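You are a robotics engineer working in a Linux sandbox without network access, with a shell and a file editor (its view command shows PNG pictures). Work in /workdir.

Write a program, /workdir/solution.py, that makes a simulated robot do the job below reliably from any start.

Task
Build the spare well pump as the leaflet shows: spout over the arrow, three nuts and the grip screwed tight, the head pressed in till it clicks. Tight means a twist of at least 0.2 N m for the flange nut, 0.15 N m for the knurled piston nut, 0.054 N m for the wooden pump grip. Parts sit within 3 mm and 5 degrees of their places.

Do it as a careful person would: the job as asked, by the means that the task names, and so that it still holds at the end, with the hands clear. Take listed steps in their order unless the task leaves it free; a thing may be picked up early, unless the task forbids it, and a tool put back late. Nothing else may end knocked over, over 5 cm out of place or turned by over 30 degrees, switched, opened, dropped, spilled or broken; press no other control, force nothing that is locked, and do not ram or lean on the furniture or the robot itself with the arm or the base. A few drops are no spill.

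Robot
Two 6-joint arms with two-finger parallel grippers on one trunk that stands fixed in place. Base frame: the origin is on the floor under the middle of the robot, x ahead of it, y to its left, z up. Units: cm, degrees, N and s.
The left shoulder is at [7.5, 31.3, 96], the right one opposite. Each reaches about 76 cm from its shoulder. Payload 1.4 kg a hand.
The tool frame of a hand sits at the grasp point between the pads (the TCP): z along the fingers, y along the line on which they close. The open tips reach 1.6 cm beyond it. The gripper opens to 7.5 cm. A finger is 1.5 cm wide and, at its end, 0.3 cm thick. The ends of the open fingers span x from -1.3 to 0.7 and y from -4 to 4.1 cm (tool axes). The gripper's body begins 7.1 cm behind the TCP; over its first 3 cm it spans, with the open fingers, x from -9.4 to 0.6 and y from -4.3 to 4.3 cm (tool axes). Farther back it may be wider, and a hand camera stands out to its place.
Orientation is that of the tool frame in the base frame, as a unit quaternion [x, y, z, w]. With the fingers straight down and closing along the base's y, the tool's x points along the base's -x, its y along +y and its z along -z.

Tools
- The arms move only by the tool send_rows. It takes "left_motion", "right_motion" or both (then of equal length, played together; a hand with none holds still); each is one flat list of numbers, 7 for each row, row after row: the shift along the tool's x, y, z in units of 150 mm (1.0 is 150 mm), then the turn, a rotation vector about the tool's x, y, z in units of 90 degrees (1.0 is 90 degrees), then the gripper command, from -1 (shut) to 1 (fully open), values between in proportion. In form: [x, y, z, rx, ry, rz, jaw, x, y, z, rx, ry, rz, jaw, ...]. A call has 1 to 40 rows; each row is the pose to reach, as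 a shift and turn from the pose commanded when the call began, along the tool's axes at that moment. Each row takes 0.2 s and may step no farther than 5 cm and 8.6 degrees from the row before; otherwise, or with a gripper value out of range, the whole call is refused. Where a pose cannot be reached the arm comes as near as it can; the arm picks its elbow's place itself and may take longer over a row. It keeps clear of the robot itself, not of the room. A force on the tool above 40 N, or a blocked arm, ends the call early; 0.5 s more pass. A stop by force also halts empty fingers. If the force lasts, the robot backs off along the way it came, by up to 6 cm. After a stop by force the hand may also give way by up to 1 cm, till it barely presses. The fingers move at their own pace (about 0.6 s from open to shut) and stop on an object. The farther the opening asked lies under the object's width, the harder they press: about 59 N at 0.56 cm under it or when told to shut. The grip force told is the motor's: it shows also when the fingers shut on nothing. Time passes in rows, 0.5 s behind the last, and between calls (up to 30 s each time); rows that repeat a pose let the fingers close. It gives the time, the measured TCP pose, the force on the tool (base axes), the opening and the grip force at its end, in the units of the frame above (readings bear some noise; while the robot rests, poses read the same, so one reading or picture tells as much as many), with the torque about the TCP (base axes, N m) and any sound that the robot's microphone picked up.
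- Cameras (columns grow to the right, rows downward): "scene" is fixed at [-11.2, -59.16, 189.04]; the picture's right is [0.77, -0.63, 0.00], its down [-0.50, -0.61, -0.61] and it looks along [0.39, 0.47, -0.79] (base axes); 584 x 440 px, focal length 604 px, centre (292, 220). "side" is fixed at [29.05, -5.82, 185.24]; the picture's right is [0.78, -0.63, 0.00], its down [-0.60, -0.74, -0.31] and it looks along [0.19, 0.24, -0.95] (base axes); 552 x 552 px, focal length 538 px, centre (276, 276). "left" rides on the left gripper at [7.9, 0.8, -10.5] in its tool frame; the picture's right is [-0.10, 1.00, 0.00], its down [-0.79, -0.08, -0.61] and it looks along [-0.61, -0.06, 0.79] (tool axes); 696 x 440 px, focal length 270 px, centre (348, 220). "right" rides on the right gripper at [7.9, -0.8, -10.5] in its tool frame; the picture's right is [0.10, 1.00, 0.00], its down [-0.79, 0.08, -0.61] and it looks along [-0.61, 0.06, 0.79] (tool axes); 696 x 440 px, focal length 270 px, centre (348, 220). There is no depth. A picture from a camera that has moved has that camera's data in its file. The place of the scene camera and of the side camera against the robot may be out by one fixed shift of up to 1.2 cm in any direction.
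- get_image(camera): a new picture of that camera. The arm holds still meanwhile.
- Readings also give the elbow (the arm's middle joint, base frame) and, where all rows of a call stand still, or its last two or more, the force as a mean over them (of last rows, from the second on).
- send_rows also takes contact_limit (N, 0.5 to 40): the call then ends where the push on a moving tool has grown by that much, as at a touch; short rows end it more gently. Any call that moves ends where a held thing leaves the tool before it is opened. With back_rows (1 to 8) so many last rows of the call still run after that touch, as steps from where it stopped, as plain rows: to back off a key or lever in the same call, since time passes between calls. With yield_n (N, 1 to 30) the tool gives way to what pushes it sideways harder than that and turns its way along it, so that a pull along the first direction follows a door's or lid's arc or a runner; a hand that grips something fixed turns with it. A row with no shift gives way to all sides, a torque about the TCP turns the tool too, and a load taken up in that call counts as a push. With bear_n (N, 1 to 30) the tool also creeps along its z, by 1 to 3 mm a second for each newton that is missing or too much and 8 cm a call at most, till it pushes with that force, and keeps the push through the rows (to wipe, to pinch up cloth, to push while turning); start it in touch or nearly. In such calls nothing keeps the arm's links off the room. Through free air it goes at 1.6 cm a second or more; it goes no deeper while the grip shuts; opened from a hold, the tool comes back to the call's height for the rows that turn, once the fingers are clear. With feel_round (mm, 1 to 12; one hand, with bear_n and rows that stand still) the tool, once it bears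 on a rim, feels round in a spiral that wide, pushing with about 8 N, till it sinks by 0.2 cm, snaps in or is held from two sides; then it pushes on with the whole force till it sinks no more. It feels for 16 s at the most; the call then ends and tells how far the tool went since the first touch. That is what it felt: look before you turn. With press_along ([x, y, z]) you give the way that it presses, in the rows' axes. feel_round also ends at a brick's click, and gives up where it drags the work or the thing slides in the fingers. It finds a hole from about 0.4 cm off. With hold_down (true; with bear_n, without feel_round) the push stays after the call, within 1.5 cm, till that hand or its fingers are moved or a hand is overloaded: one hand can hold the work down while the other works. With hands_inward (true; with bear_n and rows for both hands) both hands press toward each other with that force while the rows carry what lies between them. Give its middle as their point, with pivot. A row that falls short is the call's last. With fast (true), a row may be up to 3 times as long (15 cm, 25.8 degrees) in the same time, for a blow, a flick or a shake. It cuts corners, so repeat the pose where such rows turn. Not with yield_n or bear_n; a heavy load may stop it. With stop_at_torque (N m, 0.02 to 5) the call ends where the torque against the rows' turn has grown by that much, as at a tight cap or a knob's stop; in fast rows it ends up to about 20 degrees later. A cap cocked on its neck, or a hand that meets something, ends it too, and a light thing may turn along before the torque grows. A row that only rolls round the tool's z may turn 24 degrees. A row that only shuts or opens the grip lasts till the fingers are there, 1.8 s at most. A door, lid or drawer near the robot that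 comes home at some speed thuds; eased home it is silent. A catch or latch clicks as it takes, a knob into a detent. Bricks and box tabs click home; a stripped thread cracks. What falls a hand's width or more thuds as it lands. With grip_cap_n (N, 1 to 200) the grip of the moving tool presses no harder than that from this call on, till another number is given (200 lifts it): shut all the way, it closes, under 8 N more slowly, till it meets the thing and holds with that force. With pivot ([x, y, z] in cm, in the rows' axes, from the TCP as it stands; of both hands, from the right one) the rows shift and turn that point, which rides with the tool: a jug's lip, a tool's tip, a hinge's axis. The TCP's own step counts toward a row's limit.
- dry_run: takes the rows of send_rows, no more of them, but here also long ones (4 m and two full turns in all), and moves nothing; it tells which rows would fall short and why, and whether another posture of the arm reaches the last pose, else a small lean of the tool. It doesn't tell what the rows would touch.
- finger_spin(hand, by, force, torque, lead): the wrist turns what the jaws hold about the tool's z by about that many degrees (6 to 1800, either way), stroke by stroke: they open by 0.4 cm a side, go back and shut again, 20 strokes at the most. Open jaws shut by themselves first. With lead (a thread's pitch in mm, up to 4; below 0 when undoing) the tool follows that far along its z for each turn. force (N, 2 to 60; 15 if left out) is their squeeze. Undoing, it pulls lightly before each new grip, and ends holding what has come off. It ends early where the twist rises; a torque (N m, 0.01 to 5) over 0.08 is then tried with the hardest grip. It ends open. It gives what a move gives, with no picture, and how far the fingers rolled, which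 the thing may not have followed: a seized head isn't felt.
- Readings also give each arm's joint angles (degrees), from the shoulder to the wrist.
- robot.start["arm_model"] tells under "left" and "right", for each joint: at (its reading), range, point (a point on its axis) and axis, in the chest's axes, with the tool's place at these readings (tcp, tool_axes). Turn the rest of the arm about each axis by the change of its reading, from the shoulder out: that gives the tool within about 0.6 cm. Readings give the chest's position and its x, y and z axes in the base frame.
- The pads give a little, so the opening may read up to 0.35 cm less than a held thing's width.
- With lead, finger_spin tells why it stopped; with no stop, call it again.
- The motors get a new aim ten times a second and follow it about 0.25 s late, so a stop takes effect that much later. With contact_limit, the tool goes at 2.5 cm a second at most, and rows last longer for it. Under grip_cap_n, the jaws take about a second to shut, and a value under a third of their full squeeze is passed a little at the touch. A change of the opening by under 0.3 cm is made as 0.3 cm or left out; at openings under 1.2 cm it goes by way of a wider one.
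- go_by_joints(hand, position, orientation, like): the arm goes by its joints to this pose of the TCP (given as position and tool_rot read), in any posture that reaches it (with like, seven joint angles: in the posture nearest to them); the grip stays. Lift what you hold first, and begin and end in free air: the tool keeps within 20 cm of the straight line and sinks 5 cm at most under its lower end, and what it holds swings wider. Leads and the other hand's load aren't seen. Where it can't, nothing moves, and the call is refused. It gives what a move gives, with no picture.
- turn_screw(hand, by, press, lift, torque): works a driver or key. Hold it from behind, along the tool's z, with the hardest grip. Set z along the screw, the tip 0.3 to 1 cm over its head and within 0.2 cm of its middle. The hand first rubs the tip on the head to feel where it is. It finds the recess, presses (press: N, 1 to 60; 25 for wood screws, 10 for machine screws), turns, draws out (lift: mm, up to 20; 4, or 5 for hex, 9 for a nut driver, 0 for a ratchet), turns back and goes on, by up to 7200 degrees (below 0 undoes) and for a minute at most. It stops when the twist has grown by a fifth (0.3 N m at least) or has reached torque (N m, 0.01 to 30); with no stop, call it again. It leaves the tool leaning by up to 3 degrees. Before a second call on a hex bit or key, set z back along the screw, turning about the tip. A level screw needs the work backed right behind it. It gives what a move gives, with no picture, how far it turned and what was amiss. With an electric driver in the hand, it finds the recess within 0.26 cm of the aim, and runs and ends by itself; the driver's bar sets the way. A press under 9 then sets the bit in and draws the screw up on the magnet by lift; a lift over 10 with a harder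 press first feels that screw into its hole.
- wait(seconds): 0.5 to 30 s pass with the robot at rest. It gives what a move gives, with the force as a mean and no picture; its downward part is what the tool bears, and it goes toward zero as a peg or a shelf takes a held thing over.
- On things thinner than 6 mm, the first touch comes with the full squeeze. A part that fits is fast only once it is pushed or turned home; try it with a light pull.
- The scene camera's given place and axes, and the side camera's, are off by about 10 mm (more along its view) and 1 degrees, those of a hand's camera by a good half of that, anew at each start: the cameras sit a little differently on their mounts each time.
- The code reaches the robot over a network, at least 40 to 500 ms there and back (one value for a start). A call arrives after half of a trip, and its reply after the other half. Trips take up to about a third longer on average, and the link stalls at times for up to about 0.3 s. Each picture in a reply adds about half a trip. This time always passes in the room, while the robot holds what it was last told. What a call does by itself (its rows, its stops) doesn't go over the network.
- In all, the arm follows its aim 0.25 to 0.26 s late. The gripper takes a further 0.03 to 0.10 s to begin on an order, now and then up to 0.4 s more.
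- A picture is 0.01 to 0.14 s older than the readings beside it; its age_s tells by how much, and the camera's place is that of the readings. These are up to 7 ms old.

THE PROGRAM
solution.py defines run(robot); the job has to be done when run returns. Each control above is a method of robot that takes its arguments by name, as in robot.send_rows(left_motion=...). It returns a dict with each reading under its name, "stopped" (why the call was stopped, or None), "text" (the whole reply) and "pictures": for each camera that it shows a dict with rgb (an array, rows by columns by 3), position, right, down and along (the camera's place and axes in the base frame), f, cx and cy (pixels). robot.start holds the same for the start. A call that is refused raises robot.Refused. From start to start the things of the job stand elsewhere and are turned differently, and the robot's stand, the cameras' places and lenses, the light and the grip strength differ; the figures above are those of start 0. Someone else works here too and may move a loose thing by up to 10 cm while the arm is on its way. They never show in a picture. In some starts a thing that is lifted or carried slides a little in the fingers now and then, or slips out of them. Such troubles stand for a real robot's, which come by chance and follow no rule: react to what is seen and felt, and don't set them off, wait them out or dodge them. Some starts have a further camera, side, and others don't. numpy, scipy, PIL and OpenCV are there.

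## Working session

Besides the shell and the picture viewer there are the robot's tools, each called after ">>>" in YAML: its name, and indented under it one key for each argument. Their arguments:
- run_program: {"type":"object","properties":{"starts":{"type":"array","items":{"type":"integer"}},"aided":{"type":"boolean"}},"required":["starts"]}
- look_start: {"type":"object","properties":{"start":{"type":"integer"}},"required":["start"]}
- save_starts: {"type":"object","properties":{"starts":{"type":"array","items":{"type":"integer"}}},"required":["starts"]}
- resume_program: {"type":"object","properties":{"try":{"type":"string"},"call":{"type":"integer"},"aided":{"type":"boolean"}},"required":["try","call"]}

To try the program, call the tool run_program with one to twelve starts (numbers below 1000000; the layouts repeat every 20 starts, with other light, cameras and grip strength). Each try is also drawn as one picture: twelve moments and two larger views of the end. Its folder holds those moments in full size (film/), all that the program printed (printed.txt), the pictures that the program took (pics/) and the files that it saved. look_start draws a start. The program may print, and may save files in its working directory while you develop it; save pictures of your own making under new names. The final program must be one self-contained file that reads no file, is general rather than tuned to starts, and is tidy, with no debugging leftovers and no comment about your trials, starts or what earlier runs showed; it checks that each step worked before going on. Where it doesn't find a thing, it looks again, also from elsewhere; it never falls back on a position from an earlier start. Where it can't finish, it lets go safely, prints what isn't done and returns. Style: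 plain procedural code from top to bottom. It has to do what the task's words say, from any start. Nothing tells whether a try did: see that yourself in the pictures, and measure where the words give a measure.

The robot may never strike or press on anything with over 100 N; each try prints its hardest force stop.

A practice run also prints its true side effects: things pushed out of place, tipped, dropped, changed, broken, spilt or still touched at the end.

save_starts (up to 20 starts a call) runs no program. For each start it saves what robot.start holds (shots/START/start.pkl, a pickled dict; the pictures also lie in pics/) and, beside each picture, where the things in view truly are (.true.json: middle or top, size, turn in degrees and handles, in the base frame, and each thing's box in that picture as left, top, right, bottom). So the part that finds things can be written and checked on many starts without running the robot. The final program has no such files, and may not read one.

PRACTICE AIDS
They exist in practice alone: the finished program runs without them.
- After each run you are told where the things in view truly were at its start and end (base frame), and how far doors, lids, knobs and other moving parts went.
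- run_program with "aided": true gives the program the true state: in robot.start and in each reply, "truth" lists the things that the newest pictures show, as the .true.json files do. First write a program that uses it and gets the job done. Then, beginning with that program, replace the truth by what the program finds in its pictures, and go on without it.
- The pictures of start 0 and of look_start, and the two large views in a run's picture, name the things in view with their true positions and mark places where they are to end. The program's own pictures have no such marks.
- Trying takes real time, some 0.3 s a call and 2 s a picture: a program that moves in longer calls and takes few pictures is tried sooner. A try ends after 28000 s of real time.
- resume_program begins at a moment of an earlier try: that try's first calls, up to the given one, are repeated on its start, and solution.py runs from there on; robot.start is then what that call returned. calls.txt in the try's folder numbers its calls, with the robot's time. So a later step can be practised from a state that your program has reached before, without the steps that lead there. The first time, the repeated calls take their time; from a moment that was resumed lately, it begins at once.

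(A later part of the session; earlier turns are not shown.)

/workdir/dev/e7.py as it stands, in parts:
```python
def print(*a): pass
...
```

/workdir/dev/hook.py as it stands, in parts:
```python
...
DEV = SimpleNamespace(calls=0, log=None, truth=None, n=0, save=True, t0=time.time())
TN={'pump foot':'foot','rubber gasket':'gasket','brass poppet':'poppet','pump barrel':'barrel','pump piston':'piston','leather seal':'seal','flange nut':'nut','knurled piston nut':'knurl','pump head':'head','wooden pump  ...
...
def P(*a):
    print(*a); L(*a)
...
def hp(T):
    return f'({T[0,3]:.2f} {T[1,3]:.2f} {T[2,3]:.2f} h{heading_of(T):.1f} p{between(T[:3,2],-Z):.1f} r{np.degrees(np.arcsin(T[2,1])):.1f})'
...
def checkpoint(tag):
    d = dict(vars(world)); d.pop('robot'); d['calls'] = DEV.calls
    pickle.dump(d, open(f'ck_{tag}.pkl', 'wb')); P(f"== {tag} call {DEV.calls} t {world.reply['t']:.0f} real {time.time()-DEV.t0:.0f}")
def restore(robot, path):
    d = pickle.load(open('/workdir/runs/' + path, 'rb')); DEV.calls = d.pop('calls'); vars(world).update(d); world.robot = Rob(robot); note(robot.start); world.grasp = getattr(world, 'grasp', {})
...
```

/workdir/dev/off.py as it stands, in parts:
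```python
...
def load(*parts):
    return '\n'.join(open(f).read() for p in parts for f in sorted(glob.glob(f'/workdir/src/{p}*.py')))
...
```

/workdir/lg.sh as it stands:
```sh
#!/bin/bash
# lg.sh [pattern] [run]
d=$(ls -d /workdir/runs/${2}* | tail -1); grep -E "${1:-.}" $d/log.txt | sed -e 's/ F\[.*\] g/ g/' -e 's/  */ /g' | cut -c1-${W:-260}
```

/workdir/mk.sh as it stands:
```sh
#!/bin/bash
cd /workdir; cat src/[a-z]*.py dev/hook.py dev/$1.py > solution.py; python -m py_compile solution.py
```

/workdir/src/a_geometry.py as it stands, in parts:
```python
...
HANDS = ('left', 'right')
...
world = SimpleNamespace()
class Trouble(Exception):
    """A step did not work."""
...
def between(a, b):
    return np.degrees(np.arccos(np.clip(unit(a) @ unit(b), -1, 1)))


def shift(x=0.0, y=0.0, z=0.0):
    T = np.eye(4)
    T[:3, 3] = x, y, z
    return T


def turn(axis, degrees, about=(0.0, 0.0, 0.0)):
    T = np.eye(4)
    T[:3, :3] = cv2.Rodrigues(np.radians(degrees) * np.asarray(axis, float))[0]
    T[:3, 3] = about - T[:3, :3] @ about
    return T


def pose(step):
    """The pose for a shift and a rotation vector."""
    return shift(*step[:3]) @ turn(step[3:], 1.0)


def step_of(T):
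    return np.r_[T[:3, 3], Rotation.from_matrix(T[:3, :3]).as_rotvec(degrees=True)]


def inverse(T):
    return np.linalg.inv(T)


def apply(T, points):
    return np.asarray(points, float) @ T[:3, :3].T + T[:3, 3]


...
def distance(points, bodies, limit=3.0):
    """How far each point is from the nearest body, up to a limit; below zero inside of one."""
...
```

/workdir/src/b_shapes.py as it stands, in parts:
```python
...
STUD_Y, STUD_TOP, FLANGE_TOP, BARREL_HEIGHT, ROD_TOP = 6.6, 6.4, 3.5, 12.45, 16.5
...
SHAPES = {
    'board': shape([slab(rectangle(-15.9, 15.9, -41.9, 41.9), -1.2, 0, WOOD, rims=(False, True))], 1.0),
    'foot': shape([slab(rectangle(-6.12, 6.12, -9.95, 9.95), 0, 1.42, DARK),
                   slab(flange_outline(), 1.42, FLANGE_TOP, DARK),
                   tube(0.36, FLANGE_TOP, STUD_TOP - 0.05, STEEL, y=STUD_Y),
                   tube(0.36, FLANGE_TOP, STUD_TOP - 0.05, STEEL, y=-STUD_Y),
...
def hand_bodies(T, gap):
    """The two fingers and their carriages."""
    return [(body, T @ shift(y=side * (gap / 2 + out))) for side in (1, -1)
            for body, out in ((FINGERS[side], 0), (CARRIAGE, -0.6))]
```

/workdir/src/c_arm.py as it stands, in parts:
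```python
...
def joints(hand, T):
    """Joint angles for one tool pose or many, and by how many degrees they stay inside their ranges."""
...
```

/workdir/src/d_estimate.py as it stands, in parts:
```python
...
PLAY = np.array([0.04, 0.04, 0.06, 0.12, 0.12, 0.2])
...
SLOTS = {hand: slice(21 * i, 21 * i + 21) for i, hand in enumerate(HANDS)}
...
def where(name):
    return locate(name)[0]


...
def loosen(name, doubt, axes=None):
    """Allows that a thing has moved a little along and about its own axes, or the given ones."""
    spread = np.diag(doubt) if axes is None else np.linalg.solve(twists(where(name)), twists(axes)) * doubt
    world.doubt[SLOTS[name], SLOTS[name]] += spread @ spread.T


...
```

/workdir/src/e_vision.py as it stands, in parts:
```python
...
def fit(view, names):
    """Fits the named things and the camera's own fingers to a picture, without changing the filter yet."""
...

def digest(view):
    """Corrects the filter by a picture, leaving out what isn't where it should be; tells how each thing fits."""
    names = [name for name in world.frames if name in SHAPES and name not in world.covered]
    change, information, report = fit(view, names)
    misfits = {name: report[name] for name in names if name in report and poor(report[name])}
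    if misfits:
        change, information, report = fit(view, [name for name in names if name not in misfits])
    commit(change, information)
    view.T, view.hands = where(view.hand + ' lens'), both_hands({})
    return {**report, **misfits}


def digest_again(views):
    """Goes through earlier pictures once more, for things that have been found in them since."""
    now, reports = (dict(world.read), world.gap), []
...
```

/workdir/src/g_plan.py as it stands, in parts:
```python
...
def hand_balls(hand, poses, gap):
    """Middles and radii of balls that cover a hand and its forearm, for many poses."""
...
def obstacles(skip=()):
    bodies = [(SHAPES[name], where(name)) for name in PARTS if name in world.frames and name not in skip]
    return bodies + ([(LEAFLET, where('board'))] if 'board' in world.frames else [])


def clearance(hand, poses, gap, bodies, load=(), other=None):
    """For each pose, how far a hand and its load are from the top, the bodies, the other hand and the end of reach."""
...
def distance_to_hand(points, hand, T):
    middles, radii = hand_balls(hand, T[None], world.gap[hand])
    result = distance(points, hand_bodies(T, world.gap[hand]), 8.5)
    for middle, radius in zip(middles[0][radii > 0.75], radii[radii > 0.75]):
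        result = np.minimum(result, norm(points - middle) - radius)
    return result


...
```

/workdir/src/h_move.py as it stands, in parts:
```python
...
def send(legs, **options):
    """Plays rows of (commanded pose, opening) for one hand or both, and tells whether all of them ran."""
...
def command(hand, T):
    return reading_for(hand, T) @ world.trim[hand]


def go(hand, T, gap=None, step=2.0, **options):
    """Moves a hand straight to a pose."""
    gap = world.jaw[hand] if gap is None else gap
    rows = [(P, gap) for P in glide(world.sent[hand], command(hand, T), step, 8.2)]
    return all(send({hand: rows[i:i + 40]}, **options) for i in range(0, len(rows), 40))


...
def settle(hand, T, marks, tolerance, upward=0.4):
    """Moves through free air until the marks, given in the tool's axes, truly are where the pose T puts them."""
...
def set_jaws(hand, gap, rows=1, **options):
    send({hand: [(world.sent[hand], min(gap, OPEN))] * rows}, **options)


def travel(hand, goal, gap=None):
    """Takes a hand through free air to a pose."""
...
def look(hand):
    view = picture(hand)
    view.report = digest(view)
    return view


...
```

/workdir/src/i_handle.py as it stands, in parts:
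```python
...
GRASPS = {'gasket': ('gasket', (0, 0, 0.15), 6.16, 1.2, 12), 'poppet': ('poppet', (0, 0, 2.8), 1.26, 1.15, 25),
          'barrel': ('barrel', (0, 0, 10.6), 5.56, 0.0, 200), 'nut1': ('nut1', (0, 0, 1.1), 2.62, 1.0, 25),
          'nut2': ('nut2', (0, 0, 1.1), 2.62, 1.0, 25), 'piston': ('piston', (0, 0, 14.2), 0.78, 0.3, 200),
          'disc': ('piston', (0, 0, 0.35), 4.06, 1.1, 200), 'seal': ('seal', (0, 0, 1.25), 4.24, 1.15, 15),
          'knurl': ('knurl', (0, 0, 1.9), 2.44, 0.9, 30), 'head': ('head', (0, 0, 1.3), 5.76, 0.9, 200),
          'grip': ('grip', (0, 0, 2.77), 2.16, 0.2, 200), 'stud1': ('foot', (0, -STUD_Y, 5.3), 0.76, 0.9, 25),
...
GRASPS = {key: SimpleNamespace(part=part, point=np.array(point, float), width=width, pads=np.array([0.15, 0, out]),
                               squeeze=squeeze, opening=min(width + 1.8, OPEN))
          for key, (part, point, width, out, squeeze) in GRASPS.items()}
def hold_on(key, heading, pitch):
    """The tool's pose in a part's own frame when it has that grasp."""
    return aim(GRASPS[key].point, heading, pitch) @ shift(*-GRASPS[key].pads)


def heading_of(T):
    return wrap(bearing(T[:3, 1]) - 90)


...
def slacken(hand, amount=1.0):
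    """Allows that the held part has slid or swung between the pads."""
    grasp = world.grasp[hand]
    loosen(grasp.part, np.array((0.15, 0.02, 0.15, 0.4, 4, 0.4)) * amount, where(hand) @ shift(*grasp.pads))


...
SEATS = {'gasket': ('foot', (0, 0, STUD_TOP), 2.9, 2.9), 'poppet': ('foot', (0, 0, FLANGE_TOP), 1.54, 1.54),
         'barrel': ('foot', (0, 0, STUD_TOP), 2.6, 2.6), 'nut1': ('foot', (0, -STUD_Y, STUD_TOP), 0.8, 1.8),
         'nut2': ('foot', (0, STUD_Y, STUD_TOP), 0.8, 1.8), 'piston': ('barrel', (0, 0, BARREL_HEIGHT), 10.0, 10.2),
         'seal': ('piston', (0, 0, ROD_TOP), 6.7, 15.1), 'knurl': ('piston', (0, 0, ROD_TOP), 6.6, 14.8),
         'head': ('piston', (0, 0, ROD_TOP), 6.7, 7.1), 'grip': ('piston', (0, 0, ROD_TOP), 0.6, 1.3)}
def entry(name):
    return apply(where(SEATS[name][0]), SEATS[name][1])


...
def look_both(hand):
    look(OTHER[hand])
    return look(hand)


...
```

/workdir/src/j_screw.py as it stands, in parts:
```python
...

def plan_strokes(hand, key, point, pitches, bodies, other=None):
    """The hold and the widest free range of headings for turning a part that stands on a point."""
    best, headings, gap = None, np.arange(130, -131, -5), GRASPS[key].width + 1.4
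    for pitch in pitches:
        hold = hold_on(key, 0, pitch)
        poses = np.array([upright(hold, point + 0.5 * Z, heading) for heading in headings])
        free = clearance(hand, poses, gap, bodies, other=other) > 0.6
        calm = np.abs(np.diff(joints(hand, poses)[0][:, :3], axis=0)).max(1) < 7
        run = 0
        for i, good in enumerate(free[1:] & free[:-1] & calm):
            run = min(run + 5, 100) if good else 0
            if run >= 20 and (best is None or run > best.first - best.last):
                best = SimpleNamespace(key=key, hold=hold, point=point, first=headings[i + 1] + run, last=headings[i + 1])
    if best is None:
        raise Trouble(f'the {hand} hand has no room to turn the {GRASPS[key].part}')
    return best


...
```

>>> resume_program:
  try: "032_start1"
  call: 284
  aided: true

```text
start 1: the program ran to its end; ended at 431 s after 48 calls; force stops 0; side effects: spare pump piston is still touched; picture: runs/033_start1/film.png
truly, at the start (base frame, cm): pump foot middle [53.6, 2.0, 76.4], turned -90.0 degrees; rubber gasket middle [37.0, 31.0, 74.1], turned -90.0 degrees; brass poppet middle [46.6, 19.7, 74.8], turned -60.0 degrees; pump barrel middle [50.4, 31.0, 79.4], turned -90.0 degrees; pump piston middle [43.6, -35.5, 81.4], turned 82.0 degrees; leather seal middle [61.3, -24.3, 73.9], turned -168.0 degrees; flange nut middle [43.6, 12.4, 74.0], turned -70.0 degrees; flange nut middle [36.2, 2.9, 74.0], turned 74.0 degrees; knurled piston nut middle [41.3, -11.0, 74.5], turned 5.0 degrees; pump head middle [51.0, -32.0, 74.6], turned -90.0 degrees; wooden pump grip middle [38.0, -30.0, 75.1], turned -90.0 degrees; pump board middle [47.0, 2.0, 73.2], turned -90.0 degrees
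truly, at the end (base frame, cm): pump foot middle [53.7, 2.0, 76.4], turned -90.0 degrees; rubber gasket middle [53.1, 1.9, 76.9], turned 90.0 degrees; pump barrel middle [50.4, 1.9, 83.3], turned -91.0 degrees; pump piston middle [52.9, 1.7, 96.4], turned 89.0 degrees; leather seal middle [52.9, 1.9, 90.2], turned -156.0 degrees; flange nut middle [53.1, 8.6, 78.7], turned 158.0 degrees; flange nut middle [36.2, 2.9, 74.0], turned 74.0 degrees; knurled piston nut middle [52.8, 1.8, 91.9], turned -42.0 degrees; pump head middle [51.0, -32.0, 74.6], turned -90.0 degrees; wooden pump grip middle [38.0, -30.0, 75.1], turned -90.0 degrees; pump board middle [47.0, 2.0, 73.2], turned -90.0 degrees; pump leaflet middle [73.8, 4.5, 85.3], turned -89.0 degrees
== knurlin call 309 t 405 real 82
knurl on barrel (-0.10 0.23 13.20 tilt1.2@-137 yaw136.6)
piston on barrel (0.03 0.20 2.21 tilt0.5@-136 yaw-0.0)
   truth {'name': 'pump piston', 'centre': [53.0, 1.8, 87.5], 'yaw': 90.0, 'tilt': 0, 'foot_top_z': [79.3, 95.8]}
   truth {'name': 'leather seal', 'centre': [53.0, 1.9, 81.4], 'yaw': -157.0, 'tilt': 0, 'foot_top_z': [80.7, 82.1]}
   truth {'name': 'knurled piston nut', 'centre': [53.0, 1.8, 83.0], 'yaw': -41.0, 'tilt': 0, 'foot_top_z': [81.7, 84.3]}
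== knurl call 316 t 412 real 95
knurl on piston (0.01 0.02 2.39 tilt0.1@-93 yaw-0.0)
seal on piston (-0.00 -0.06 1.53 tilt0.2@-133 yaw-0.0)
piston on barrel (0.18 0.04 11.08 tilt1.8@129 yaw-1.0)
   truth {'name': 'pump piston', 'centre': [52.9, 1.7, 96.4], 'yaw': 89.0, 'tilt': 1, 'foot_top_z': [88.1, 104.7]}
   truth {'name': 'leather seal', 'centre': [52.9, 1.9, 90.2], 'yaw': -156.0, 'tilt': 1, 'foot_top_z': [89.5, 91.0]}
   truth {'name': 'knurled piston nut', 'centre': [52.8, 1.8, 91.9], 'yaw': -42.0, 'tilt': 1, 'foot_top_z': [90.5, 93.2]}
== lifted call 332 t 430 real 125
```

```bash
cd /workdir && W=220 ./lg.sh . 033 | tail -22; python dev/mont.py 033 331 332 -s 0.5
```

```text
== knurl call 316 t 412 real 95
#317 t415 l n9 (26.65 37.96 101.22 h-9.9 p20.5 r0.4) lag[-0.37 -0.05 0.2 ] [ 0.3 -0.5 0. ] g7.47/0.1 
#318 t417 r n5 (52.20 -1.66 94.47 h59.7 p79.7 r0.2) lag[0.02 0.03 0.08] [ 0. -0. -0.] g2.63/0.1 
#319 look r dT[ 0.04 0.03 -0.01 -0.06 0.06 0.06] barr:549/74 pist:213/99 righ:128/100 |
#320 t418 r n2 (53.51 0.48 94.14 h59.9 p79.8 r0.0) lag[0.11 0. 0.2 ] [ 0.1 -0.2 0.2] g2.63/0.1 
#321 look r dT[-0.05 -0.05 -0. 0.07 -0.08 -0.12] barr:632/74 pist:240/52 righ:128/100 |
#322 t420 r n1 (54.22 1.71 94.00 h59.7 p79.8 r-0.1) lag[ 0.09 -0.04 0.33] [ 0.1 -0.3 -0. ] g2.63/0.1 
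#323 t420 r n1 (54.16 1.78 93.52 h59.9 p79.6 r0.0) lag[ 0.1 -0. 0.13] [ 0. -0.3 0.1] g2.63/0.0 
#324 t421 r n1 (53.99 1.72 93.41 h59.7 p79.6 r0.1) lag[-0.05 -0.05 -0.04] [-0. -0.3 -0.1] g2.63/0.1 
#325 t422 r n1 (54.18 1.72 93.57 h59.7 p79.7 r0.0) lag[ 0.01 -0.08 -0.12] [-0.1 -0.4 -0.2] g2.63/0.1 
#326 t424 r n3 (54.22 1.69 93.61 h59.8 p79.6 r0.4) lag[ 0.05 -0.11 -0.08] [ 0. -0. -0.1] g0.75/56.8 {'grip_cap_n': 200} 
#327 t426 r n11 (54.17 1.46 102.51 h59.5 p77.5 r1.5) lag[-0.11 -0.28 -1.11] [-1.3 1.7 -0.3] g0.75/57.2 
#328 t430 l n10 (44.84 4.57 97.20 h-20.1 p65.6 r-0.0) lag[-0.2 -0.05 -0.01] [-0.2 -0.5 -0.1] g7.47/0.0 
#331 look l dT[ 0.03 0.01 -0.02 0.06 0.03 0.26] boar:195/100 head:144/91 barr:335/98 knur:94/100 seal:153/73 left:264/98 pist:271/87/t6! | piston d[ 0.23 0.79 -0.05] off[-0.31 0.02 -1.37] tilt2.3
#332 look r dT[ 0.01 0.02 0. -0.04 0.02 0.08] pist:449/93 righ:224/39/t88! | piston d[ 0.13 -0.05 -0. ] off[-0.18 -0.04 -1.37] tilt1.8
knurl on piston (0.01 0.02 2.39 tilt0.1@-93 yaw-0.0)
seal on piston (-0.00 -0.06 1.53 tilt0.2@-133 yaw-0.0)
piston on barrel (0.18 0.04 11.08 tilt1.8@129 yaw-1.0)
 truth {'name': 'pump piston', 'centre': [52.9, 1.7, 96.4], 'yaw': 89.0, 'tilt': 1, 'foot_top_z': [88.1, 104.7]}
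 truth {'name': 'leather seal', 'centre': [52.9, 1.9, 90.2], 'yaw': -156.0, 'tilt': 1, 'foot_top_z': [89.5, 91.0]}
 truth {'name': 'knurled piston nut', 'centre': [52.8, 1.8, 91.9], 'yaw': -42.0, 'tilt': 1, 'foot_top_z': [90.5, 93.2]}
== lifted call 332 t 430 real 125
```

View /workdir/v/a.png

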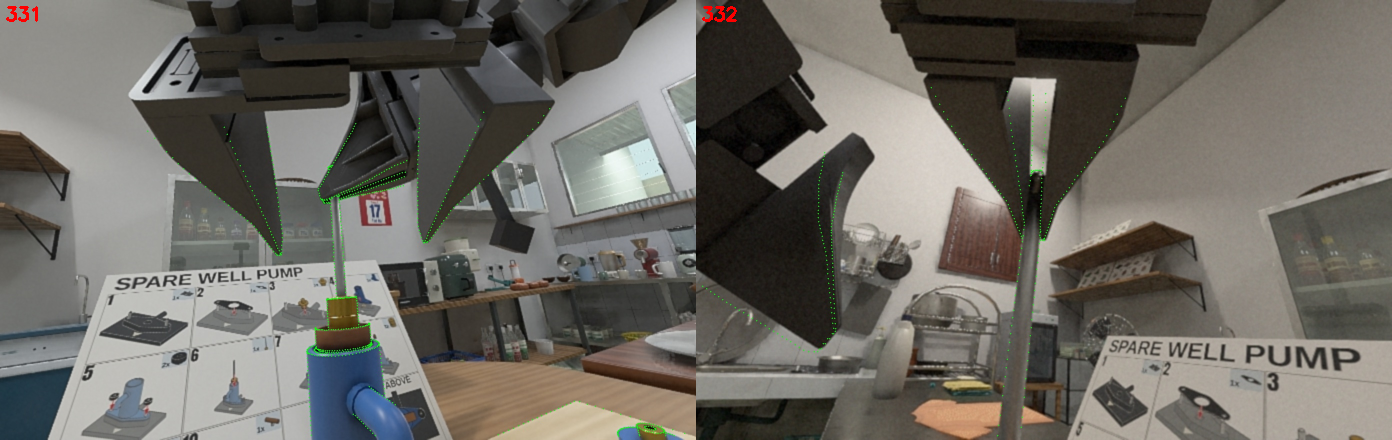

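```bash
cd /workdir && python dev/mont.py 033 319 321 332 -c 450 100 950 700 -s 0.9 -n 3
```

```text
(no output)
```

View /workdir/v/a.png

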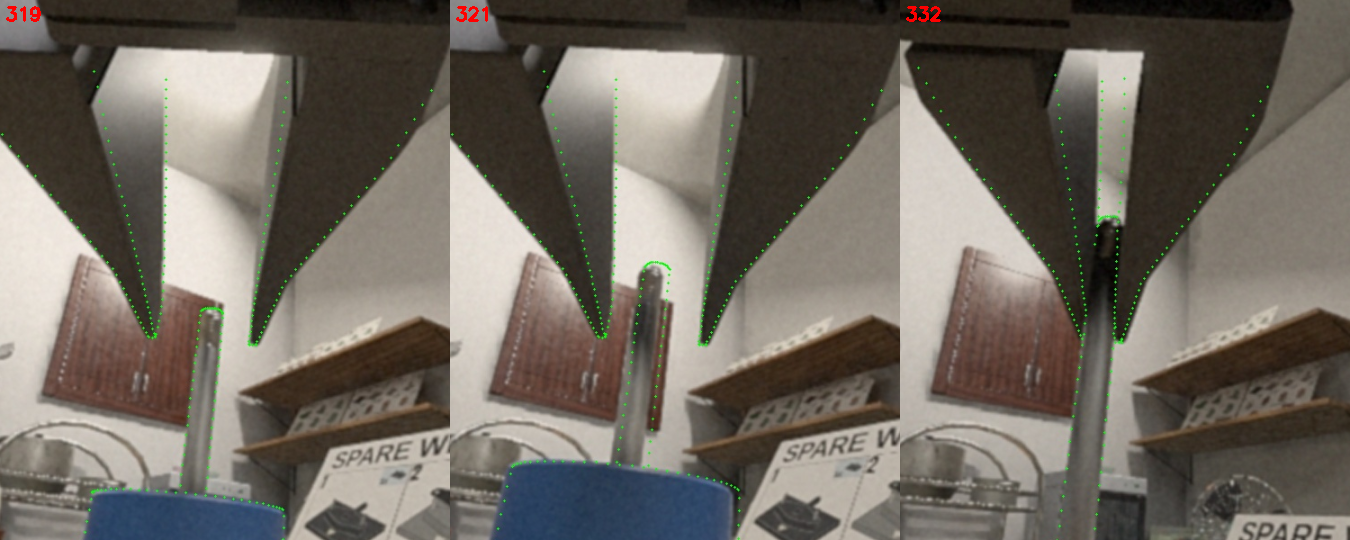

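```bash
cd /workdir && python - <<'E'
def sub(f,a,b,c=1):
    s=open(f).read(); assert a in s,(f,a); open(f,'w').write(s.replace(a,b) if c==0 else s.replace(a,b,c))
sub('src/e_vision.py','''    change, information, report = fit(view, names)
    misfits =''','''    change, information, report = fit(view, names)
    if agreement(report) < 0.8:
        doubt = world.doubt.copy()
        play = np.arange(6, 12) + SLOTS[view.hand].start
        world.doubt[play, play] += (5 * PLAY) ** 2
        wider = fit(view, names)
        if agreement(wider[2]) > agreement(report) + 0.08:
            change, information, report = wider
        else:
            world.doubt = doubt
    misfits =''')
sub('src/e_vision.py','''def digest(view):''','''def agreement(report):
    """The share of the things' edges that is met."""
    verdicts = [verdict for name, verdict in report.items() if name not in HANDS]
    return (20 + sum(v.met * min(v.size, 300) for v in verdicts)) / (20 + sum(min(v.size, 300) for v in verdicts))


def digest(view):''')
s=open('src/j_screw.py').read()
i=s.index('def plan_strokes')
s=s[:i]+'''def depth_of(name):
    return (entry(name) - where(name)[:3, 3]) @ where(SEATS[name][0])[:3, 2]


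def plan_strokes(hand, key, pitches, other=None):
    """The hold and the widest free range of headings for turning a part about its upright axis."""
    name = GRASPS[key].part
    headings, bodies, best = np.arange(130, -131, -5), obstacles([name]), (0, None)
    for pitch in pitches:
        job = SimpleNamespace(key=key, hold=hold_on(key, 0, pitch), gap=GRASPS[key].width + 1.4)
        poses = np.array([stroke_pose(job, heading) for heading in headings])
        sunk = shift(z=min(depth_of(name) - SEATS[name][3], 0)) @ poses
        free = np.minimum(*(clearance(hand, P, job.gap, bodies, other=other) for P in (poses, sunk)))
        free[1:][np.abs(np.diff(joints(hand, poses)[0][:, :3], axis=0)).max(1) > 7] = 0
        for count in range(5, 18):
            room = np.lib.stride_tricks.sliding_window_view(free, count).min(1)
            if room.max() > 0.5 and count + min(room.max(), 2) > best[0]:
                job.first, job.last = headings[room.argmax()], headings[room.argmax() + count - 1]
                best = (count + min(room.max(), 2), job)
    if best[1] is None:
        raise Trouble(f'the {hand} hand has no room to turn the {name}')
    return best[1]


def stroke_pose(job, heading):
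    grasp = GRASPS[job.key]
    return shift(*apply(where(grasp.part), grasp.point) - grasp.point + 0.3 * Z) @ turn(Z, heading) @ job.hold


def sweep(hand, job, start, end, gap, count=5):
    """Rows that work the jaws and then take a hand round the job's axis, easing in and out."""
    shares = (1 - np.cos(np.linspace(0, np.pi, count + 1))) / 2
    return [(command(hand, stroke_pose(job, start + share * (end - start))), gap) for share in shares]


def begin_strokes(hand, job):
    middle = (job.first + job.last) / 2
    travel(hand, stroke_pose(job, middle) @ shift(z=-3), job.gap)
    look(hand)
    settle(hand, stroke_pose(job, middle), [GRASPS[job.key].pads], 0.15, 1.0)
    world.trim[hand] = pose(step_of(world.trim[hand]) * (0.5, 0.5, 0.5, 0, 0, 0))
    send({hand: sweep(hand, job, middle, job.first, job.gap)}, fast=True)


def three_strokes(jobs):
    """Turns the parts on by three quick strokes, with one hand or with both in turn."""
    legs = {}
    for hand, job in jobs.items():
        shut = GRASPS[job.key].width - 0.35
        legs[hand] = 3 * (sweep(hand, job, job.first, job.last, shut) + sweep(hand, job, job.last, job.first, job.gap))
    if not send(legs, fast=True):
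        for hand, job in jobs.items():
            set_jaws(hand, job.gap, 2)
            go(hand, shift(z=0.7) @ where(hand) @ shift(z=-2))
            look(hand)
        for hand, job in jobs.items():
            begin_strokes(hand, job)


def run_down(jobs):
    """Turns nuts down their threads until they sink no farther."""
    depths = {hand: [] for hand in jobs}
    while jobs:
        three_strokes(jobs)
        for hand, job in jobs.items():
            loosen(job.key, (0, 0, 0.1, 0, 0, 0))
            look(hand)
            depths[hand].append(depth_of(job.key))
        jobs = {hand: job for hand, job in jobs.items() if depths[hand][-1] < SEATS[job.key][3] - 0.04
                and (len(depths[hand]) < 4 or depths[hand][-1] > max(depths[hand][:-3]) + 0.04)}


def firm_stroke(hand, job, squeeze):
    """One slow stroke with a squeeze at which the pads slip before the thread suffers; gives the twist felt."""
    end = job.first + np.clip(job.last - job.first, -50, 50)
    go(hand, stroke_pose(job, job.first), job.gap)
    set_jaws(hand, 0.0, 3, grip_cap_n=squeeze)
    if abs(world.gap[hand] + 0.15 - GRASPS[job.key].width) > 0.45:
        raise Trouble(f'the {job.key} is not between the fingers')
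    rows = sweep(hand, job, job.first, end, 0.0, 10)
    send({hand: rows + rows[-1:] * 2})
    twist = abs(world.reply[hand + '_wrist_torque'][2])
    set_jaws(hand, job.gap, 2, grip_cap_n=200)
    go(hand, stroke_pose(job, end))
    send({hand: sweep(hand, job, end, job.first, job.gap)}, fast=True)
    return twist
'''
open('src/j_screw.py','w').write(s)
sub('src/i_handle.py',"'knurl': ('piston', (0, 0, ROD_TOP), 6.6, 14.8)","'knurl': ('piston', (0, 0, ROD_TOP), 6.0, 14.8)")
E
cat > dev/x4.py <<'E'
def run(robot):
    restore(robot,'033_start1/ck_lifted.pkl')
    A,B='left','right'
    go(B, shift(z=0.6)@where(B)); slacken(B); look_both(B)
    job=plan_strokes(A,'knurl',(55,50,60),where(B)); P(job.first,job.last,hp(job.hold))
    begin_strokes(A,job)
    for i in range(14):
        three_strokes({A:job}); loosen('knurl',(0,0,0.1,0,0,0)); slacken(B,0.5); look(A)
        tr={TN[t['name']]:t for t in DEV.truth}
        P(i,round(depth_of('knurl'),2),[(n,tr[n]['centre'],tr[n]['yaw']) for n in ('knurl','piston') if n in tr])
        if depth_of('knurl')>15: break
    checkpoint('rundown')
E
./mk.sh x4
```

```text
(no output)
```

>>> resume_program:
  try: "033_start1"
  call: 332
  aided: true

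```text
start 1: the program crashed; ended at 432 s after 3 calls; force stops 0; side effects: spare pump piston is still touched; picture: runs/034_start1/film.png
truly, at the start (base frame, cm): pump foot middle [53.6, 2.0, 76.4], turned -90.0 degrees; rubber gasket middle [37.0, 31.0, 74.1], turned -90.0 degrees; brass poppet middle [46.6, 19.7, 74.8], turned -60.0 degrees; pump barrel middle [50.4, 31.0, 79.4], turned -90.0 degrees; pump piston middle [43.6, -35.5, 81.4], turned 82.0 degrees; leather seal middle [61.3, -24.3, 73.9], turned -168.0 degrees; flange nut middle [43.6, 12.4, 74.0], turned -70.0 degrees; flange nut middle [36.2, 2.9, 74.0], turned 74.0 degrees; knurled piston nut middle [41.3, -11.0, 74.5], turned 5.0 degrees; pump head middle [51.0, -32.0, 74.6], turned -90.0 degrees; wooden pump grip middle [38.0, -30.0, 75.1], turned -90.0 degrees; pump board middle [47.0, 2.0, 73.2], turned -90.0 degrees
truly, at the end (base frame, cm): pump foot middle [53.7, 2.0, 76.4], turned -90.0 degrees; rubber gasket middle [53.1, 1.9, 76.9], turned 90.0 degrees; pump barrel middle [50.4, 1.9, 83.3], turned -91.0 degrees; pump piston middle [52.9, 1.6, 96.4], turned 88.0 degrees; leather seal middle [52.9, 1.9, 90.3], turned -156.0 degrees; flange nut middle [53.1, 8.6, 78.7], turned 158.0 degrees; flange nut middle [36.2, 2.9, 74.0], turned 74.0 degrees; knurled piston nut middle [52.9, 1.7, 91.9], turned -43.0 degrees; pump head middle [51.0, -32.0, 74.6], turned -90.0 degrees; wooden pump grip middle [38.0, -30.0, 75.1], turned -90.0 degrees; pump board middle [47.0, 2.0, 73.2], turned -90.0 degrees; pump leaflet middle [73.8, 4.5, 85.3], turned -89.0 degrees
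Traceback (most recent call last):
  File "solution.py", line 1496, in run
    job=plan_strokes(A,'knurl',(55,50,60),where(B)); P(job.first,job.last,hp(job.hold))
  File "solution.py", line 1355, in plan_strokes
    raise Trouble(f'the {hand} hand has no room to turn the {name}')
<run_path>.Trouble: the left hand has no room to turn the knurl
```

```bash
cd /workdir && cat >> dev/off.py <<'E'
def ck(path):
    d=pickle.load(open('/workdir/runs/'+path,'rb')); d.pop('calls'); vars(world).update(d)
def hp(T):
    return f'({T[0,3]:.2f} {T[1,3]:.2f} {T[2,3]:.2f} h{heading_of(T):.1f} p{between(T[:3,2],-Z):.1f} r{np.degrees(np.arcsin(T[2,1])):.1f})'
E
cat > dev/t_k.py <<'E'
exec(open('/workdir/dev/off.py').read())
ck('033_start1/ck_lifted.pkl')
hs=np.arange(-120,41,10); print(hs)
for pitch in (50,55,60,65,70):
    job=SimpleNamespace(key='knurl',hold=hold_on('knurl',0,pitch),gap=3.84)
    poses=np.array([stroke_pose(job,h) for h in hs]); sunk=shift(z=-0.7)@poses
    print(pitch,'other',clearance('left',poses,3.84,[],other=where('right')).round(1))
    for n in ('seal','piston','barrel'):
        print('   ',n,np.minimum(*(clearance('left',P,3.84,[(SHAPES[n],where(n))]) for P in (poses,sunk))).round(1))
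E
python dev/t_k.py
```

```text
[-120 -110 -100  -90  -80  -70  -60  -50  -40  -30  -20  -10    0   10   20   30   40]
50 other [-20.  -12.3  -4.5   0.1  -0.2  -0.3  -1.   -1.1  -0.7  -1.2  -1.7  -2.3  -2.2  -2.2  -2.9  -4.1  -7.7]
    seal [-20.  -12.3  -4.5   0.2   0.2   0.2   0.2   0.2   0.2   0.2   0.2   0.2   0.2   0.2   0.2   0.1  -7.7]
    piston [-20.  -12.3  -4.5   0.6   0.6   0.7   0.7   0.8   0.7   0.7   0.6   0.6   0.5   0.4   0.4   0.1  -7.7]
    barrel [-20.  -12.3  -4.5   1.7   1.7   1.7   1.7   1.7   1.7   1.7   1.7   1.7   1.7   1.7   1.7   0.1  -7.7]
55 other [-20.8 -12.1  -3.    0.3   0.4   0.5  -0.   -0.8  -1.2  -0.7  -0.9  -1.5  -2.2  -2.9  -2.3  -3.3  -6.5]
    seal [-20.8 -12.1  -3.    0.2   0.2   0.2   0.2   0.2   0.2   0.2   0.2   0.2   0.2   0.2   0.2   0.1  -6.5]
    piston [-20.8 -12.1  -3.    1.4   1.4   1.5   1.5   1.5   1.5   1.4   1.4   1.3   1.3   1.2   1.2   1.1  -6.5]
    barrel [-20.8 -12.1  -3.    1.7   1.7   1.7   1.7   1.7   1.7   1.7   1.7   1.7   1.7   1.7   1.7   1.7  -6.5]
60 other [-21.8 -12.   -1.6   1.    1.1   1.1   0.8   0.3  -0.5  -1.1  -1.   -0.9  -1.6  -2.4  -2.4  -2.4  -5.5]
    seal [-21.8 -12.   -1.6   0.2   0.2   0.2   0.2   0.2   0.2   0.2   0.2   0.2   0.2   0.2   0.2   0.1  -5.5]
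    piston [-21.8 -12.   -1.6   1.5   1.5   1.5   1.5   1.5   1.5   1.5   1.5   1.5   1.4   1.4   1.4   1.4  -5.5]
    barrel [-21.8 -12.   -1.6   1.7   1.7   1.7   1.7   1.7   1.7   1.7   1.7   1.7   1.7   1.7   1.7   1.7  -5.5]
65 other [-23.  -12.1  -0.2   1.8   1.6   1.3   0.9   1.1   0.4  -0.4  -0.8  -0.7  -1.2  -2.   -2.6  -2.5  -4.5]
    seal [-23.  -12.1  -0.2   0.2   0.2   0.2   0.2   0.2   0.2   0.2   0.2   0.2   0.2   0.2   0.2   0.2  -4.5]
    piston [-23.  -12.1  -0.2   1.5   1.5   1.5   1.5   1.5   1.5   1.5   1.5   1.5   1.5   1.5   1.5   1.5  -4.5]
    barrel [-23.  -12.1  -0.2   1.7   1.7   1.7   1.7   1.7   1.7   1.7   1.7   1.7   1.7   1.7   1.7   1.7  -4.5]
70 other [-24.5 -12.5   1.3   2.5   2.4   1.9   1.6   1.7   1.4   0.5  -0.4  -1.   -1.1  -2.   -2.2  -2.2  -3.8]
    seal [-24.5 -12.5   0.2   0.2   0.2   0.2   0.2   0.2   0.2   0.2   0.2   0.2   0.2   0.2   0.2   0.2  -3.8]
    piston [-24.5 -12.5   1.3   1.5   1.5   1.5   1.5   1.5   1.5   1.5   1.5   1.5   1.5   1.5   1.5   1.5  -3.8]
    barrel [-24.5 -12.5   1.3   1.7   1.7   1.7   1.7   1.7   1.7   1.7   1.7   1.7   1.7   1.7   1.7   1.7  -3.8]
```

```bash
cd /workdir && cat > dev/t_k.py <<'E'
exec(open('/workdir/dev/off.py').read())
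ck('033_start1/ck_lifted.pkl')
hs=np.arange(-120,41,10); print(' '*14,hs)
GRASPS['piston'].point[2]=15.3; GRASPS['knurl'].point[2]=2.15
P=shift(*where('piston')[:3,3]+(-2,0,0))
for hb,pb in ((70,80),(70,90),(85,90),(95,90),(85,100)):
    B=P@hold_on('piston',hb,pb); print(hb,pb,[joints('right',shift(z=dz)@B)[1].round() for dz in (-9,0,4)],joints('right',B)[0])
    for pitch in (60,70,80):
        job=SimpleNamespace(key='knurl',hold=hold_on('knurl',0,pitch),gap=3.84)
        poses=shift(-2,0,0)@np.array([stroke_pose(job,h) for h in hs])
        print('   ',pitch,'other',clearance('left',poses,3.84,[],other=B).round(1))
for pitch in (60,70,80,90):
        job=SimpleNamespace(key='knurl',hold=hold_on('knurl',0,pitch),gap=3.84)
        poses=shift(0,0,-0.7)@np.array([stroke_pose(job,h) for h in hs])
        print('   ',pitch,'parts',clearance('left',poses,3.84,obstacles(['knurl'])).round(1))
E
python dev/t_k.py
```

```text
               [-120 -110 -100  -90  -80  -70  -60  -50  -40  -30  -20  -10    0   10   20   30   40]
70 80 [np.float64(42.0), np.float64(42.0), np.float64(42.0)] [ 22.9   24.13  96.62 -16.22  46.18  10.59]
    60 other [-17.1  -7.3   0.1   0.7   0.9   0.8   0.6   0.3  -0.1  -0.9  -1.1  -0.6  -1.2  -2.   -2.6  -2.4  -3. ]
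    70 other [-19.7  -7.6   1.5   1.4   2.1   2.4   2.    1.3   1.5   1.    0.1  -0.7  -1.1  -1.5  -2.   -1.9  -2.6]
    80 other [-23.8 -10.2   2.9   2.4   2.9   3.3   3.2   2.6   2.7   2.1   1.1   0.3  -0.3  -0.5  -0.5  -0.4  -4.3]
70 90 [np.float64(29.0), np.float64(40.0), np.float64(40.0)] [ 21.88  26.13 105.27 -41.4   48.12  -0.  ]
    60 other [-17.1  -7.3   0.1   0.7   0.8   0.9   0.8   0.4  -0.1  -0.8  -1.2  -0.6  -1.2  -2.   -2.7  -2.4  -3. ]
    70 other [-19.7  -7.6   1.4   1.4   2.1   2.1   2.    1.4   1.5   1.    0.2  -0.7  -1.   -1.4  -1.8  -2.5  -2.6]
    80 other [-23.8 -10.2   2.5   2.4   3.    3.1   2.9   2.4   2.7   2.    1.1   0.3  -0.4  -0.9  -1.6  -1.9  -4.3]
85 90 [np.float64(22.0), np.float64(22.0), np.float64(22.0)] [ 18.84  33.43  93.77 -37.2   66.16  -0.  ]
    60 other [-17.1  -7.3   0.3   0.3   0.5   0.8   0.9   0.9   0.6   0.2  -0.4  -1.2  -1.   -0.8  -1.5  -2.3  -3. ]
    70 other [-19.7  -7.6   1.5   1.5   1.5   1.8   2.1   2.    1.7   1.4   1.4   0.6  -0.3  -0.9  -1.2  -1.6  -2.6]
    80 other [-23.8 -10.2   2.8   2.8   2.4   2.5   3.1   3.    2.6   2.6   2.5   1.5   0.6  -0.1  -0.7  -1.2  -4.3]
95 90 [np.float64(11.0), np.float64(11.0), np.float64(11.0)] [ 17.75  39.29  84.01 -33.3   77.25  -0.  ]
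    60 other [-17.1  -7.3   0.5   0.3   0.3   0.5   0.7   0.9   0.9   0.6   0.2  -0.4  -1.2  -1.   -0.7  -1.5  -3. ]
    70 other [-19.7  -7.6   1.5   1.5   1.4   1.5   1.8   2.1   2.    1.7   1.4   1.4   0.6  -0.2  -0.9  -1.2  -2.6]
    80 other [-23.8 -10.2   2.5   2.8   2.7   2.4   2.5   3.1   3.    2.6   2.6   2.5   1.5   0.6  -0.1  -0.7  -4.3]
85 100 [np.float64(2.0), np.float64(16.0), np.float64(23.0)] [ 18.25  40.61  97.06 -71.74  64.8  -22.01]
    60 other [-17.1  -7.3   0.3   0.3   0.5   0.6   0.7   0.7   0.7   0.2  -0.3  -1.1  -1.1  -0.8  -1.5  -2.3  -3. ]
    70 other [-19.7  -7.6   1.5   1.4   1.4   1.8   1.9   1.8   1.6   1.4   1.4   0.6  -0.2  -0.7  -0.9  -1.4  -2.6]
    80 other [-23.8 -10.2   2.5   2.6   2.5   2.5   3.    2.7   2.3   2.6   2.2   1.4   0.5  -0.1  -0.6  -1.2  -4.3]
    60 parts [-21.5 -11.7  -1.3   0.4   0.4   0.4   0.4   0.5   0.5   0.4   0.4   0.4   0.4   0.4   0.4   0.4  -5.1]
    70 parts [-24.3 -12.3   0.4   0.4   0.4   0.5   0.5   0.5   0.5   0.5   0.5   0.4   0.4   0.4   0.4   0.4  -3.5]
    80 parts [-28.5 -15.1   0.5   0.5   0.5   0.5   0.5   0.5   0.5   0.5   0.5   0.5   0.5   0.5   0.5   0.5  -2.7]
    90 parts [-35.9 -29.9   0.3   0.4   0.5   0.5   0.5   0.5   0.5   0.5   0.5   0.4   0.4   0.4   0.5   0.5  -7.1]
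```

```bash
cd /workdir && cat > dev/t_k.py <<'E'
exec(open('/workdir/dev/off.py').read())
ck('033_start1/ck_lifted.pkl')
GRASPS['piston'].point[2]=15.3; GRASPS['knurl'].point[2]=2.15
P=shift(*where('piston')[:3,3]+(-2,0,0))
B=P@hold_on('piston',85,90)
for pitch in (50,55,60):
  for h in (-80,-60,-40,-20):
    job=SimpleNamespace(key='knurl',hold=hold_on('knurl',0,pitch),gap=3.84)
    T=shift(-2,0,0)@stroke_pose(job,h)
    m,r=hand_balls('left',T[None],3.84); d=distance_to_hand(m[0],'right',B)-r; i=d.argmin()
    print(pitch,h,d[i].round(2),apply(inverse(T),m[0][i]),r[i],apply(inverse(B),m[0][i]),distance(m[0][i:i+1],hand_bodies(B,0.75),8.5))
E
python dev/t_k.py
```

```text
50 -80 -0.84 [-7.4  2.3 -8.2] 2.2 [-1.02 -1.75  2.82] [1.36]
50 -60 -0.57 [-7.4  2.3 -8.2] 2.2 [-1.02 -0.75  3.23] [1.63]
50 -40 -0.95 [-9.3  -4.32 -6.  ] 0.7 [-1.06  1.75 -3.81] [-0.25]
50 -20 -0.93 [-7.4  -2.07 -6.03] 0.7 [ 0.38  0.89 -1.71] [-0.23]
55 -80 -0.01 [-7.4  2.3 -8.2] 2.2 [-0.79 -1.49  3.79] [2.19]
55 -60 0.19 [-7.02  2.07 -5.74] 0.6636 [ 0.94 -1.01  2.45] [0.85]
55 -40 0.05 [-7.4  2.3 -8.2] 2.2 [-0.79  1.16  3.85] [2.25]
55 -20 -1.42 [-9.3  -4.32 -6.  ] 0.7 [-1.08  1.26 -3.94] [-0.72]
60 -80 0.47 [-7.4 -2.3 -8.2] 2.2 [-0.47  3.2   3.55] [2.67]
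60 -60 0.87 [-7.02  2.07 -5.74] 0.6636 [ 1.09 -0.53  3.14] [1.54]
60 -40 0.62 [-7.4  2.3 -8.2] 2.2 [-0.47  1.96  4.42] [2.82]
60 -20 -0.44 [-9.3  -4.32 -6.  ] 0.7 [-1.02  2.25 -3.67] [0.26]
```

```bash
cd /workdir && python - <<'E'
def sub(f,a,b,c=1):
    s=open(f).read(); assert a in s,(f,a); open(f,'w').write(s.replace(a,b) if c==0 else s.replace(a,b,c))
sub('src/i_handle.py',"'piston': ('piston', (0, 0, 14.2), 0.78, 0.3, 200),\n          'disc': ('piston', (0, 0, 0.35), 4.06, 1.1, 200)","'piston': ('piston', (0, 0, 15.0), 0.78, 0.3, 200),\n          'rod': ('piston', (0, 0, 13.4), 0.78, 0.9, 200), 'disc': ('piston', (0, 0, 0.15), 4.06, 1.1, 200)")
sub('src/i_handle.py',"(0, 0, 1.9), 2.44","(0, 0, 2.05), 2.44")
sub('src/j_screw.py',"obstacles([name]), (0, None)","obstacles([name, 'seal']), (0, None)")
E
sed -i "s/go(B, shift(z=0.6)@where(B)); slacken(B)/world.grasp[B].point[2]=14.2; settle(B, shift(z=0.3)@where(B),[(0,0,0)],0.2); slacken(B)/; s/(55,50,60)/(80,90,70)/" dev/x4.py; ./mk.sh x4
```

```text
(no output)
```

>>> resume_program:
  try: "033_start1"
  call: 332
  aided: true

```text
start 1: the program crashed; ended at 449 s after 11 calls; force stops 0; side effects: spare pump piston is still touched; picture: runs/035_start1/film.png
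truly, at the start (base frame, cm): pump foot middle [53.6, 2.0, 76.4], turned -90.0 degrees; rubber gasket middle [37.0, 31.0, 74.1], turned -90.0 degrees; brass poppet middle [46.6, 19.7, 74.8], turned -60.0 degrees; pump barrel middle [50.4, 31.0, 79.4], turned -90.0 degrees; pump piston middle [43.6, -35.5, 81.4], turned 82.0 degrees; leather seal middle [61.3, -24.3, 73.9], turned -168.0 degrees; flange nut middle [43.6, 12.4, 74.0], turned -70.0 degrees; flange nut middle [36.2, 2.9, 74.0], turned 74.0 degrees; knurled piston nut middle [41.3, -11.0, 74.5], turned 5.0 degrees; pump head middle [51.0, -32.0, 74.6], turned -90.0 degrees; wooden pump grip middle [38.0, -30.0, 75.1], turned -90.0 degrees; pump board middle [47.0, 2.0, 73.2], turned -90.0 degrees
truly, at the end (base frame, cm): pump foot middle [53.7, 2.0, 76.4], turned -90.0 degrees; rubber gasket middle [53.1, 1.9, 76.9], turned 90.0 degrees; pump barrel middle [50.4, 1.9, 83.3], turned -91.0 degrees; pump piston middle [53.1, 1.5, 96.1], turned 86.0 degrees; leather seal middle [53.0, 1.9, 90.0], turned -158.0 degrees; flange nut middle [53.1, 8.6, 78.7], turned 158.0 degrees; flange nut middle [36.2, 2.9, 74.0], turned 74.0 degrees; knurled piston nut middle [53.0, 1.7, 91.5], turned 113.0 degrees; pump head middle [51.0, -32.0, 74.6], turned -90.0 degrees; wooden pump grip middle [38.0, -30.0, 75.1], turned -90.0 degrees; pump board middle [47.0, 2.0, 73.2], turned -90.0 degrees; pump leaflet middle [73.8, 4.5, 85.3], turned -89.0 degrees
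-15 -95 (-0.90 0.00 2.20 h0.0 p90.0 r0.0)
Traceback (most recent call last):
  File "solution.py", line 1500, in run
    tr={TN[t['name']]:t for t in DEV.truth}
        ~~^^^^^^^^^^^
KeyError: 'pump leaflet'
```

```bash
cd /workdir && W=220 ./lg.sh . 035 | tail -12; sed -i "s/tr={TN\[t\['name'\]\]:t/tr={TN.get(t['name']):t/" dev/x4.py; ./mk.sh x4
```

```text
#333 t432 r n1 (54.24 1.35 102.37 h59.1 p76.6 r1.9) lag[ 0.04 -0.19 -0.46] [-0.6 0.4 -0.4] g0.75/56.7 
#334 t432 r n1 (54.17 1.44 102.41 h59.3 p76.6 r2.1) lag[ 0.06 -0.22 -0.82] [-1. 1.2 -0.6] g0.75/57.0 
#335 look l dT[ 0.01 0.01 -0.01 0.01 -0.01 0.02] boar:195/100 head:146/91 barr:358/95 pist:268/90 knur:94/78 seal:152/58 left:264/100 | piston d[0.07 0.18 0.12] off[-0.28 -0. -1.36] tilt2.3
#336 look r dT[-0. 0. 0. -0.01 -0. 0.01] pist:434/95 righ:225/37/t87! | piston d[ 0.03 -0.01 -0. ] off[-0.25 -0.01 -1.36] tilt2.2
-15 -95 (-0.90 0.00 2.20 h0.0 p90.0 r0.0)
#337 t435 l n6 (51.65 5.11 92.90 h-54.7 p90.0 r0.4) lag[-0.19 -0.03 -0.23] [ 0.4 -0.5 0.2] g3.87/0.1 
#338 look l dT[-0.09 0.03 -0.01 -0.03 -0.16 0.06] barr:743/75 pist:175/90 knur:82/100 seal:139/67 left:254/93 | piston d[ 0.08 -0.05 -0.02] off[-0.18 -0.11 -1.4 ] tilt2.0
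#339 t437 l n2 (53.30 2.54 93.02 h-55.0 p90.4 r0.5) lag[-0.36 -0.05 -0.01] [-0.1 -0.6 0. ] g3.87/0.2 
#340 t438 l n1 (53.78 2.56 93.10 h-55.0 p90.1 r0.3) lag[-0.22 -0.1 0.1 ] [ 0.1 -0.9 0. ] g3.87/0.1 
#341 t439 l n6 (53.14 2.15 93.18 h-15.2 p90.8 r0.1) lag[-0.26 -0.07 0.16] [-0.2 -0.8 -0.3] g3.87/0.1 {'fast': True} 
#342 t448 l n36 (53.22 2.18 93.28 h-15.2 p90.6 r0.3) lag[-0.2 -0.05 0.23] [ 0.1 -0.6 -0.2] g3.87/0.0 {'fast': True} 
#343 look l dT[ 0.07 -0.03 -0.01 0.11 0.14 0.11] barr:785/78 pist:177/98 knur:91/100 seal:117/100 left:254/98 | piston d[ 0.23 0.33 -0.25] off[-0.07 0.03 -1.82] tilt2.5
```

>>> resume_program:
  try: "033_start1"
  call: 332
  aided: true

```text
start 1: the program ran to its end; ended at 571 s after 38 calls; force stops 0; side effects: spare pump piston is still touched; picture: runs/036_start1/film.png
truly, at the start (base frame, cm): pump foot middle [53.6, 2.0, 76.4], turned -90.0 degrees; rubber gasket middle [37.0, 31.0, 74.1], turned -90.0 degrees; brass poppet middle [46.6, 19.7, 74.8], turned -60.0 degrees; pump barrel middle [50.4, 31.0, 79.4], turned -90.0 degrees; pump piston middle [43.6, -35.5, 81.4], turned 82.0 degrees; leather seal middle [61.3, -24.3, 73.9], turned -168.0 degrees; flange nut middle [43.6, 12.4, 74.0], turned -70.0 degrees; flange nut middle [36.2, 2.9, 74.0], turned 74.0 degrees; knurled piston nut middle [41.3, -11.0, 74.5], turned 5.0 degrees; pump head middle [51.0, -32.0, 74.6], turned -90.0 degrees; wooden pump grip middle [38.0, -30.0, 75.1], turned -90.0 degrees; pump board middle [47.0, 2.0, 73.2], turned -90.0 degrees
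truly, at the end (base frame, cm): pump foot middle [53.7, 2.0, 76.4], turned -90.0 degrees; rubber gasket middle [53.1, 1.9, 76.9], turned 90.0 degrees; pump barrel middle [50.4, 1.9, 83.3], turned -90.0 degrees; pump piston middle [53.0, 1.7, 96.1], turned -158.0 degrees; leather seal middle [53.0, 2.0, 90.0], turned -42.0 degrees; flange nut middle [53.1, 8.6, 78.7], turned 158.0 degrees; flange nut middle [36.2, 2.9, 74.0], turned 74.0 degrees; knurled piston nut middle [53.0, 2.0, 90.9], turned 65.0 degrees; pump head middle [51.0, -32.0, 74.6], turned -90.0 degrees; wooden pump grip middle [38.0, -30.0, 75.1], turned -90.0 degrees; pump board middle [47.0, 2.0, 73.2], turned -90.0 degrees; pump leaflet middle [73.8, 4.5, 85.3], turned -89.0 degrees
-15 -95 (-0.90 0.00 2.20 h0.0 p90.0 r0.0)
0 14.15 [('knurl', [52.9, 1.8, 91.7], 114.0), ('piston', [53.0, 1.6, 96.3], 87.0)]
1 14.24 [('knurl', [52.9, 1.9, 91.6], -112.0), ('piston', [52.9, 1.7, 96.3], 87.0)]
2 14.31 [('knurl', [53.0, 1.9, 91.6], 29.0), ('piston', [53.0, 1.7, 96.3], 87.0)]
3 14.39 [('knurl', [53.0, 1.9, 91.4], 169.0), ('piston', [53.0, 1.6, 96.2], 87.0)]
4 14.45 [('knurl', [52.9, 1.9, 91.3], -32.0), ('piston', [52.9, 1.7, 96.2], 87.0)]
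5 14.53 [('knurl', [52.9, 1.9, 91.2], 114.0), ('piston', [52.9, 1.6, 96.2], 87.0)]
6 14.59 [('knurl', [52.9, 1.9, 91.2], -98.0), ('piston', [52.9, 1.6, 96.2], 87.0)]
7 14.66 [('knurl', [52.9, 1.9, 91.1], 63.0), ('piston', [52.9, 1.6, 96.2], 86.0)]
8 14.74 [('knurl', [52.9, 1.9, 91.0], -156.0), ('piston', [52.9, 1.6, 96.1], 86.0)]
9 14.81 [('knurl', [52.9, 1.9, 90.9], -22.0), ('piston', [52.9, 1.6, 96.1], 86.0)]
10 14.8 [('knurl', [52.8, 1.8, 90.9], -160.0), ('piston', [52.9, 1.6, 96.1], -24.0)]
11 14.83 [('knurl', [52.9, 1.9, 90.8], 24.0), ('piston', [52.9, 1.7, 96.1], 160.0)]
12 14.81 [('knurl', [52.9, 2.0, 90.8], -138.0), ('piston', [53.0, 1.7, 96.1], -1.0)]
13 14.83 [('knurl', [53.0, 2.0, 90.9], 65.0), ('piston', [53.0, 1.7, 96.1], -158.0)]
== rundown call 370 t 571 real 367
```

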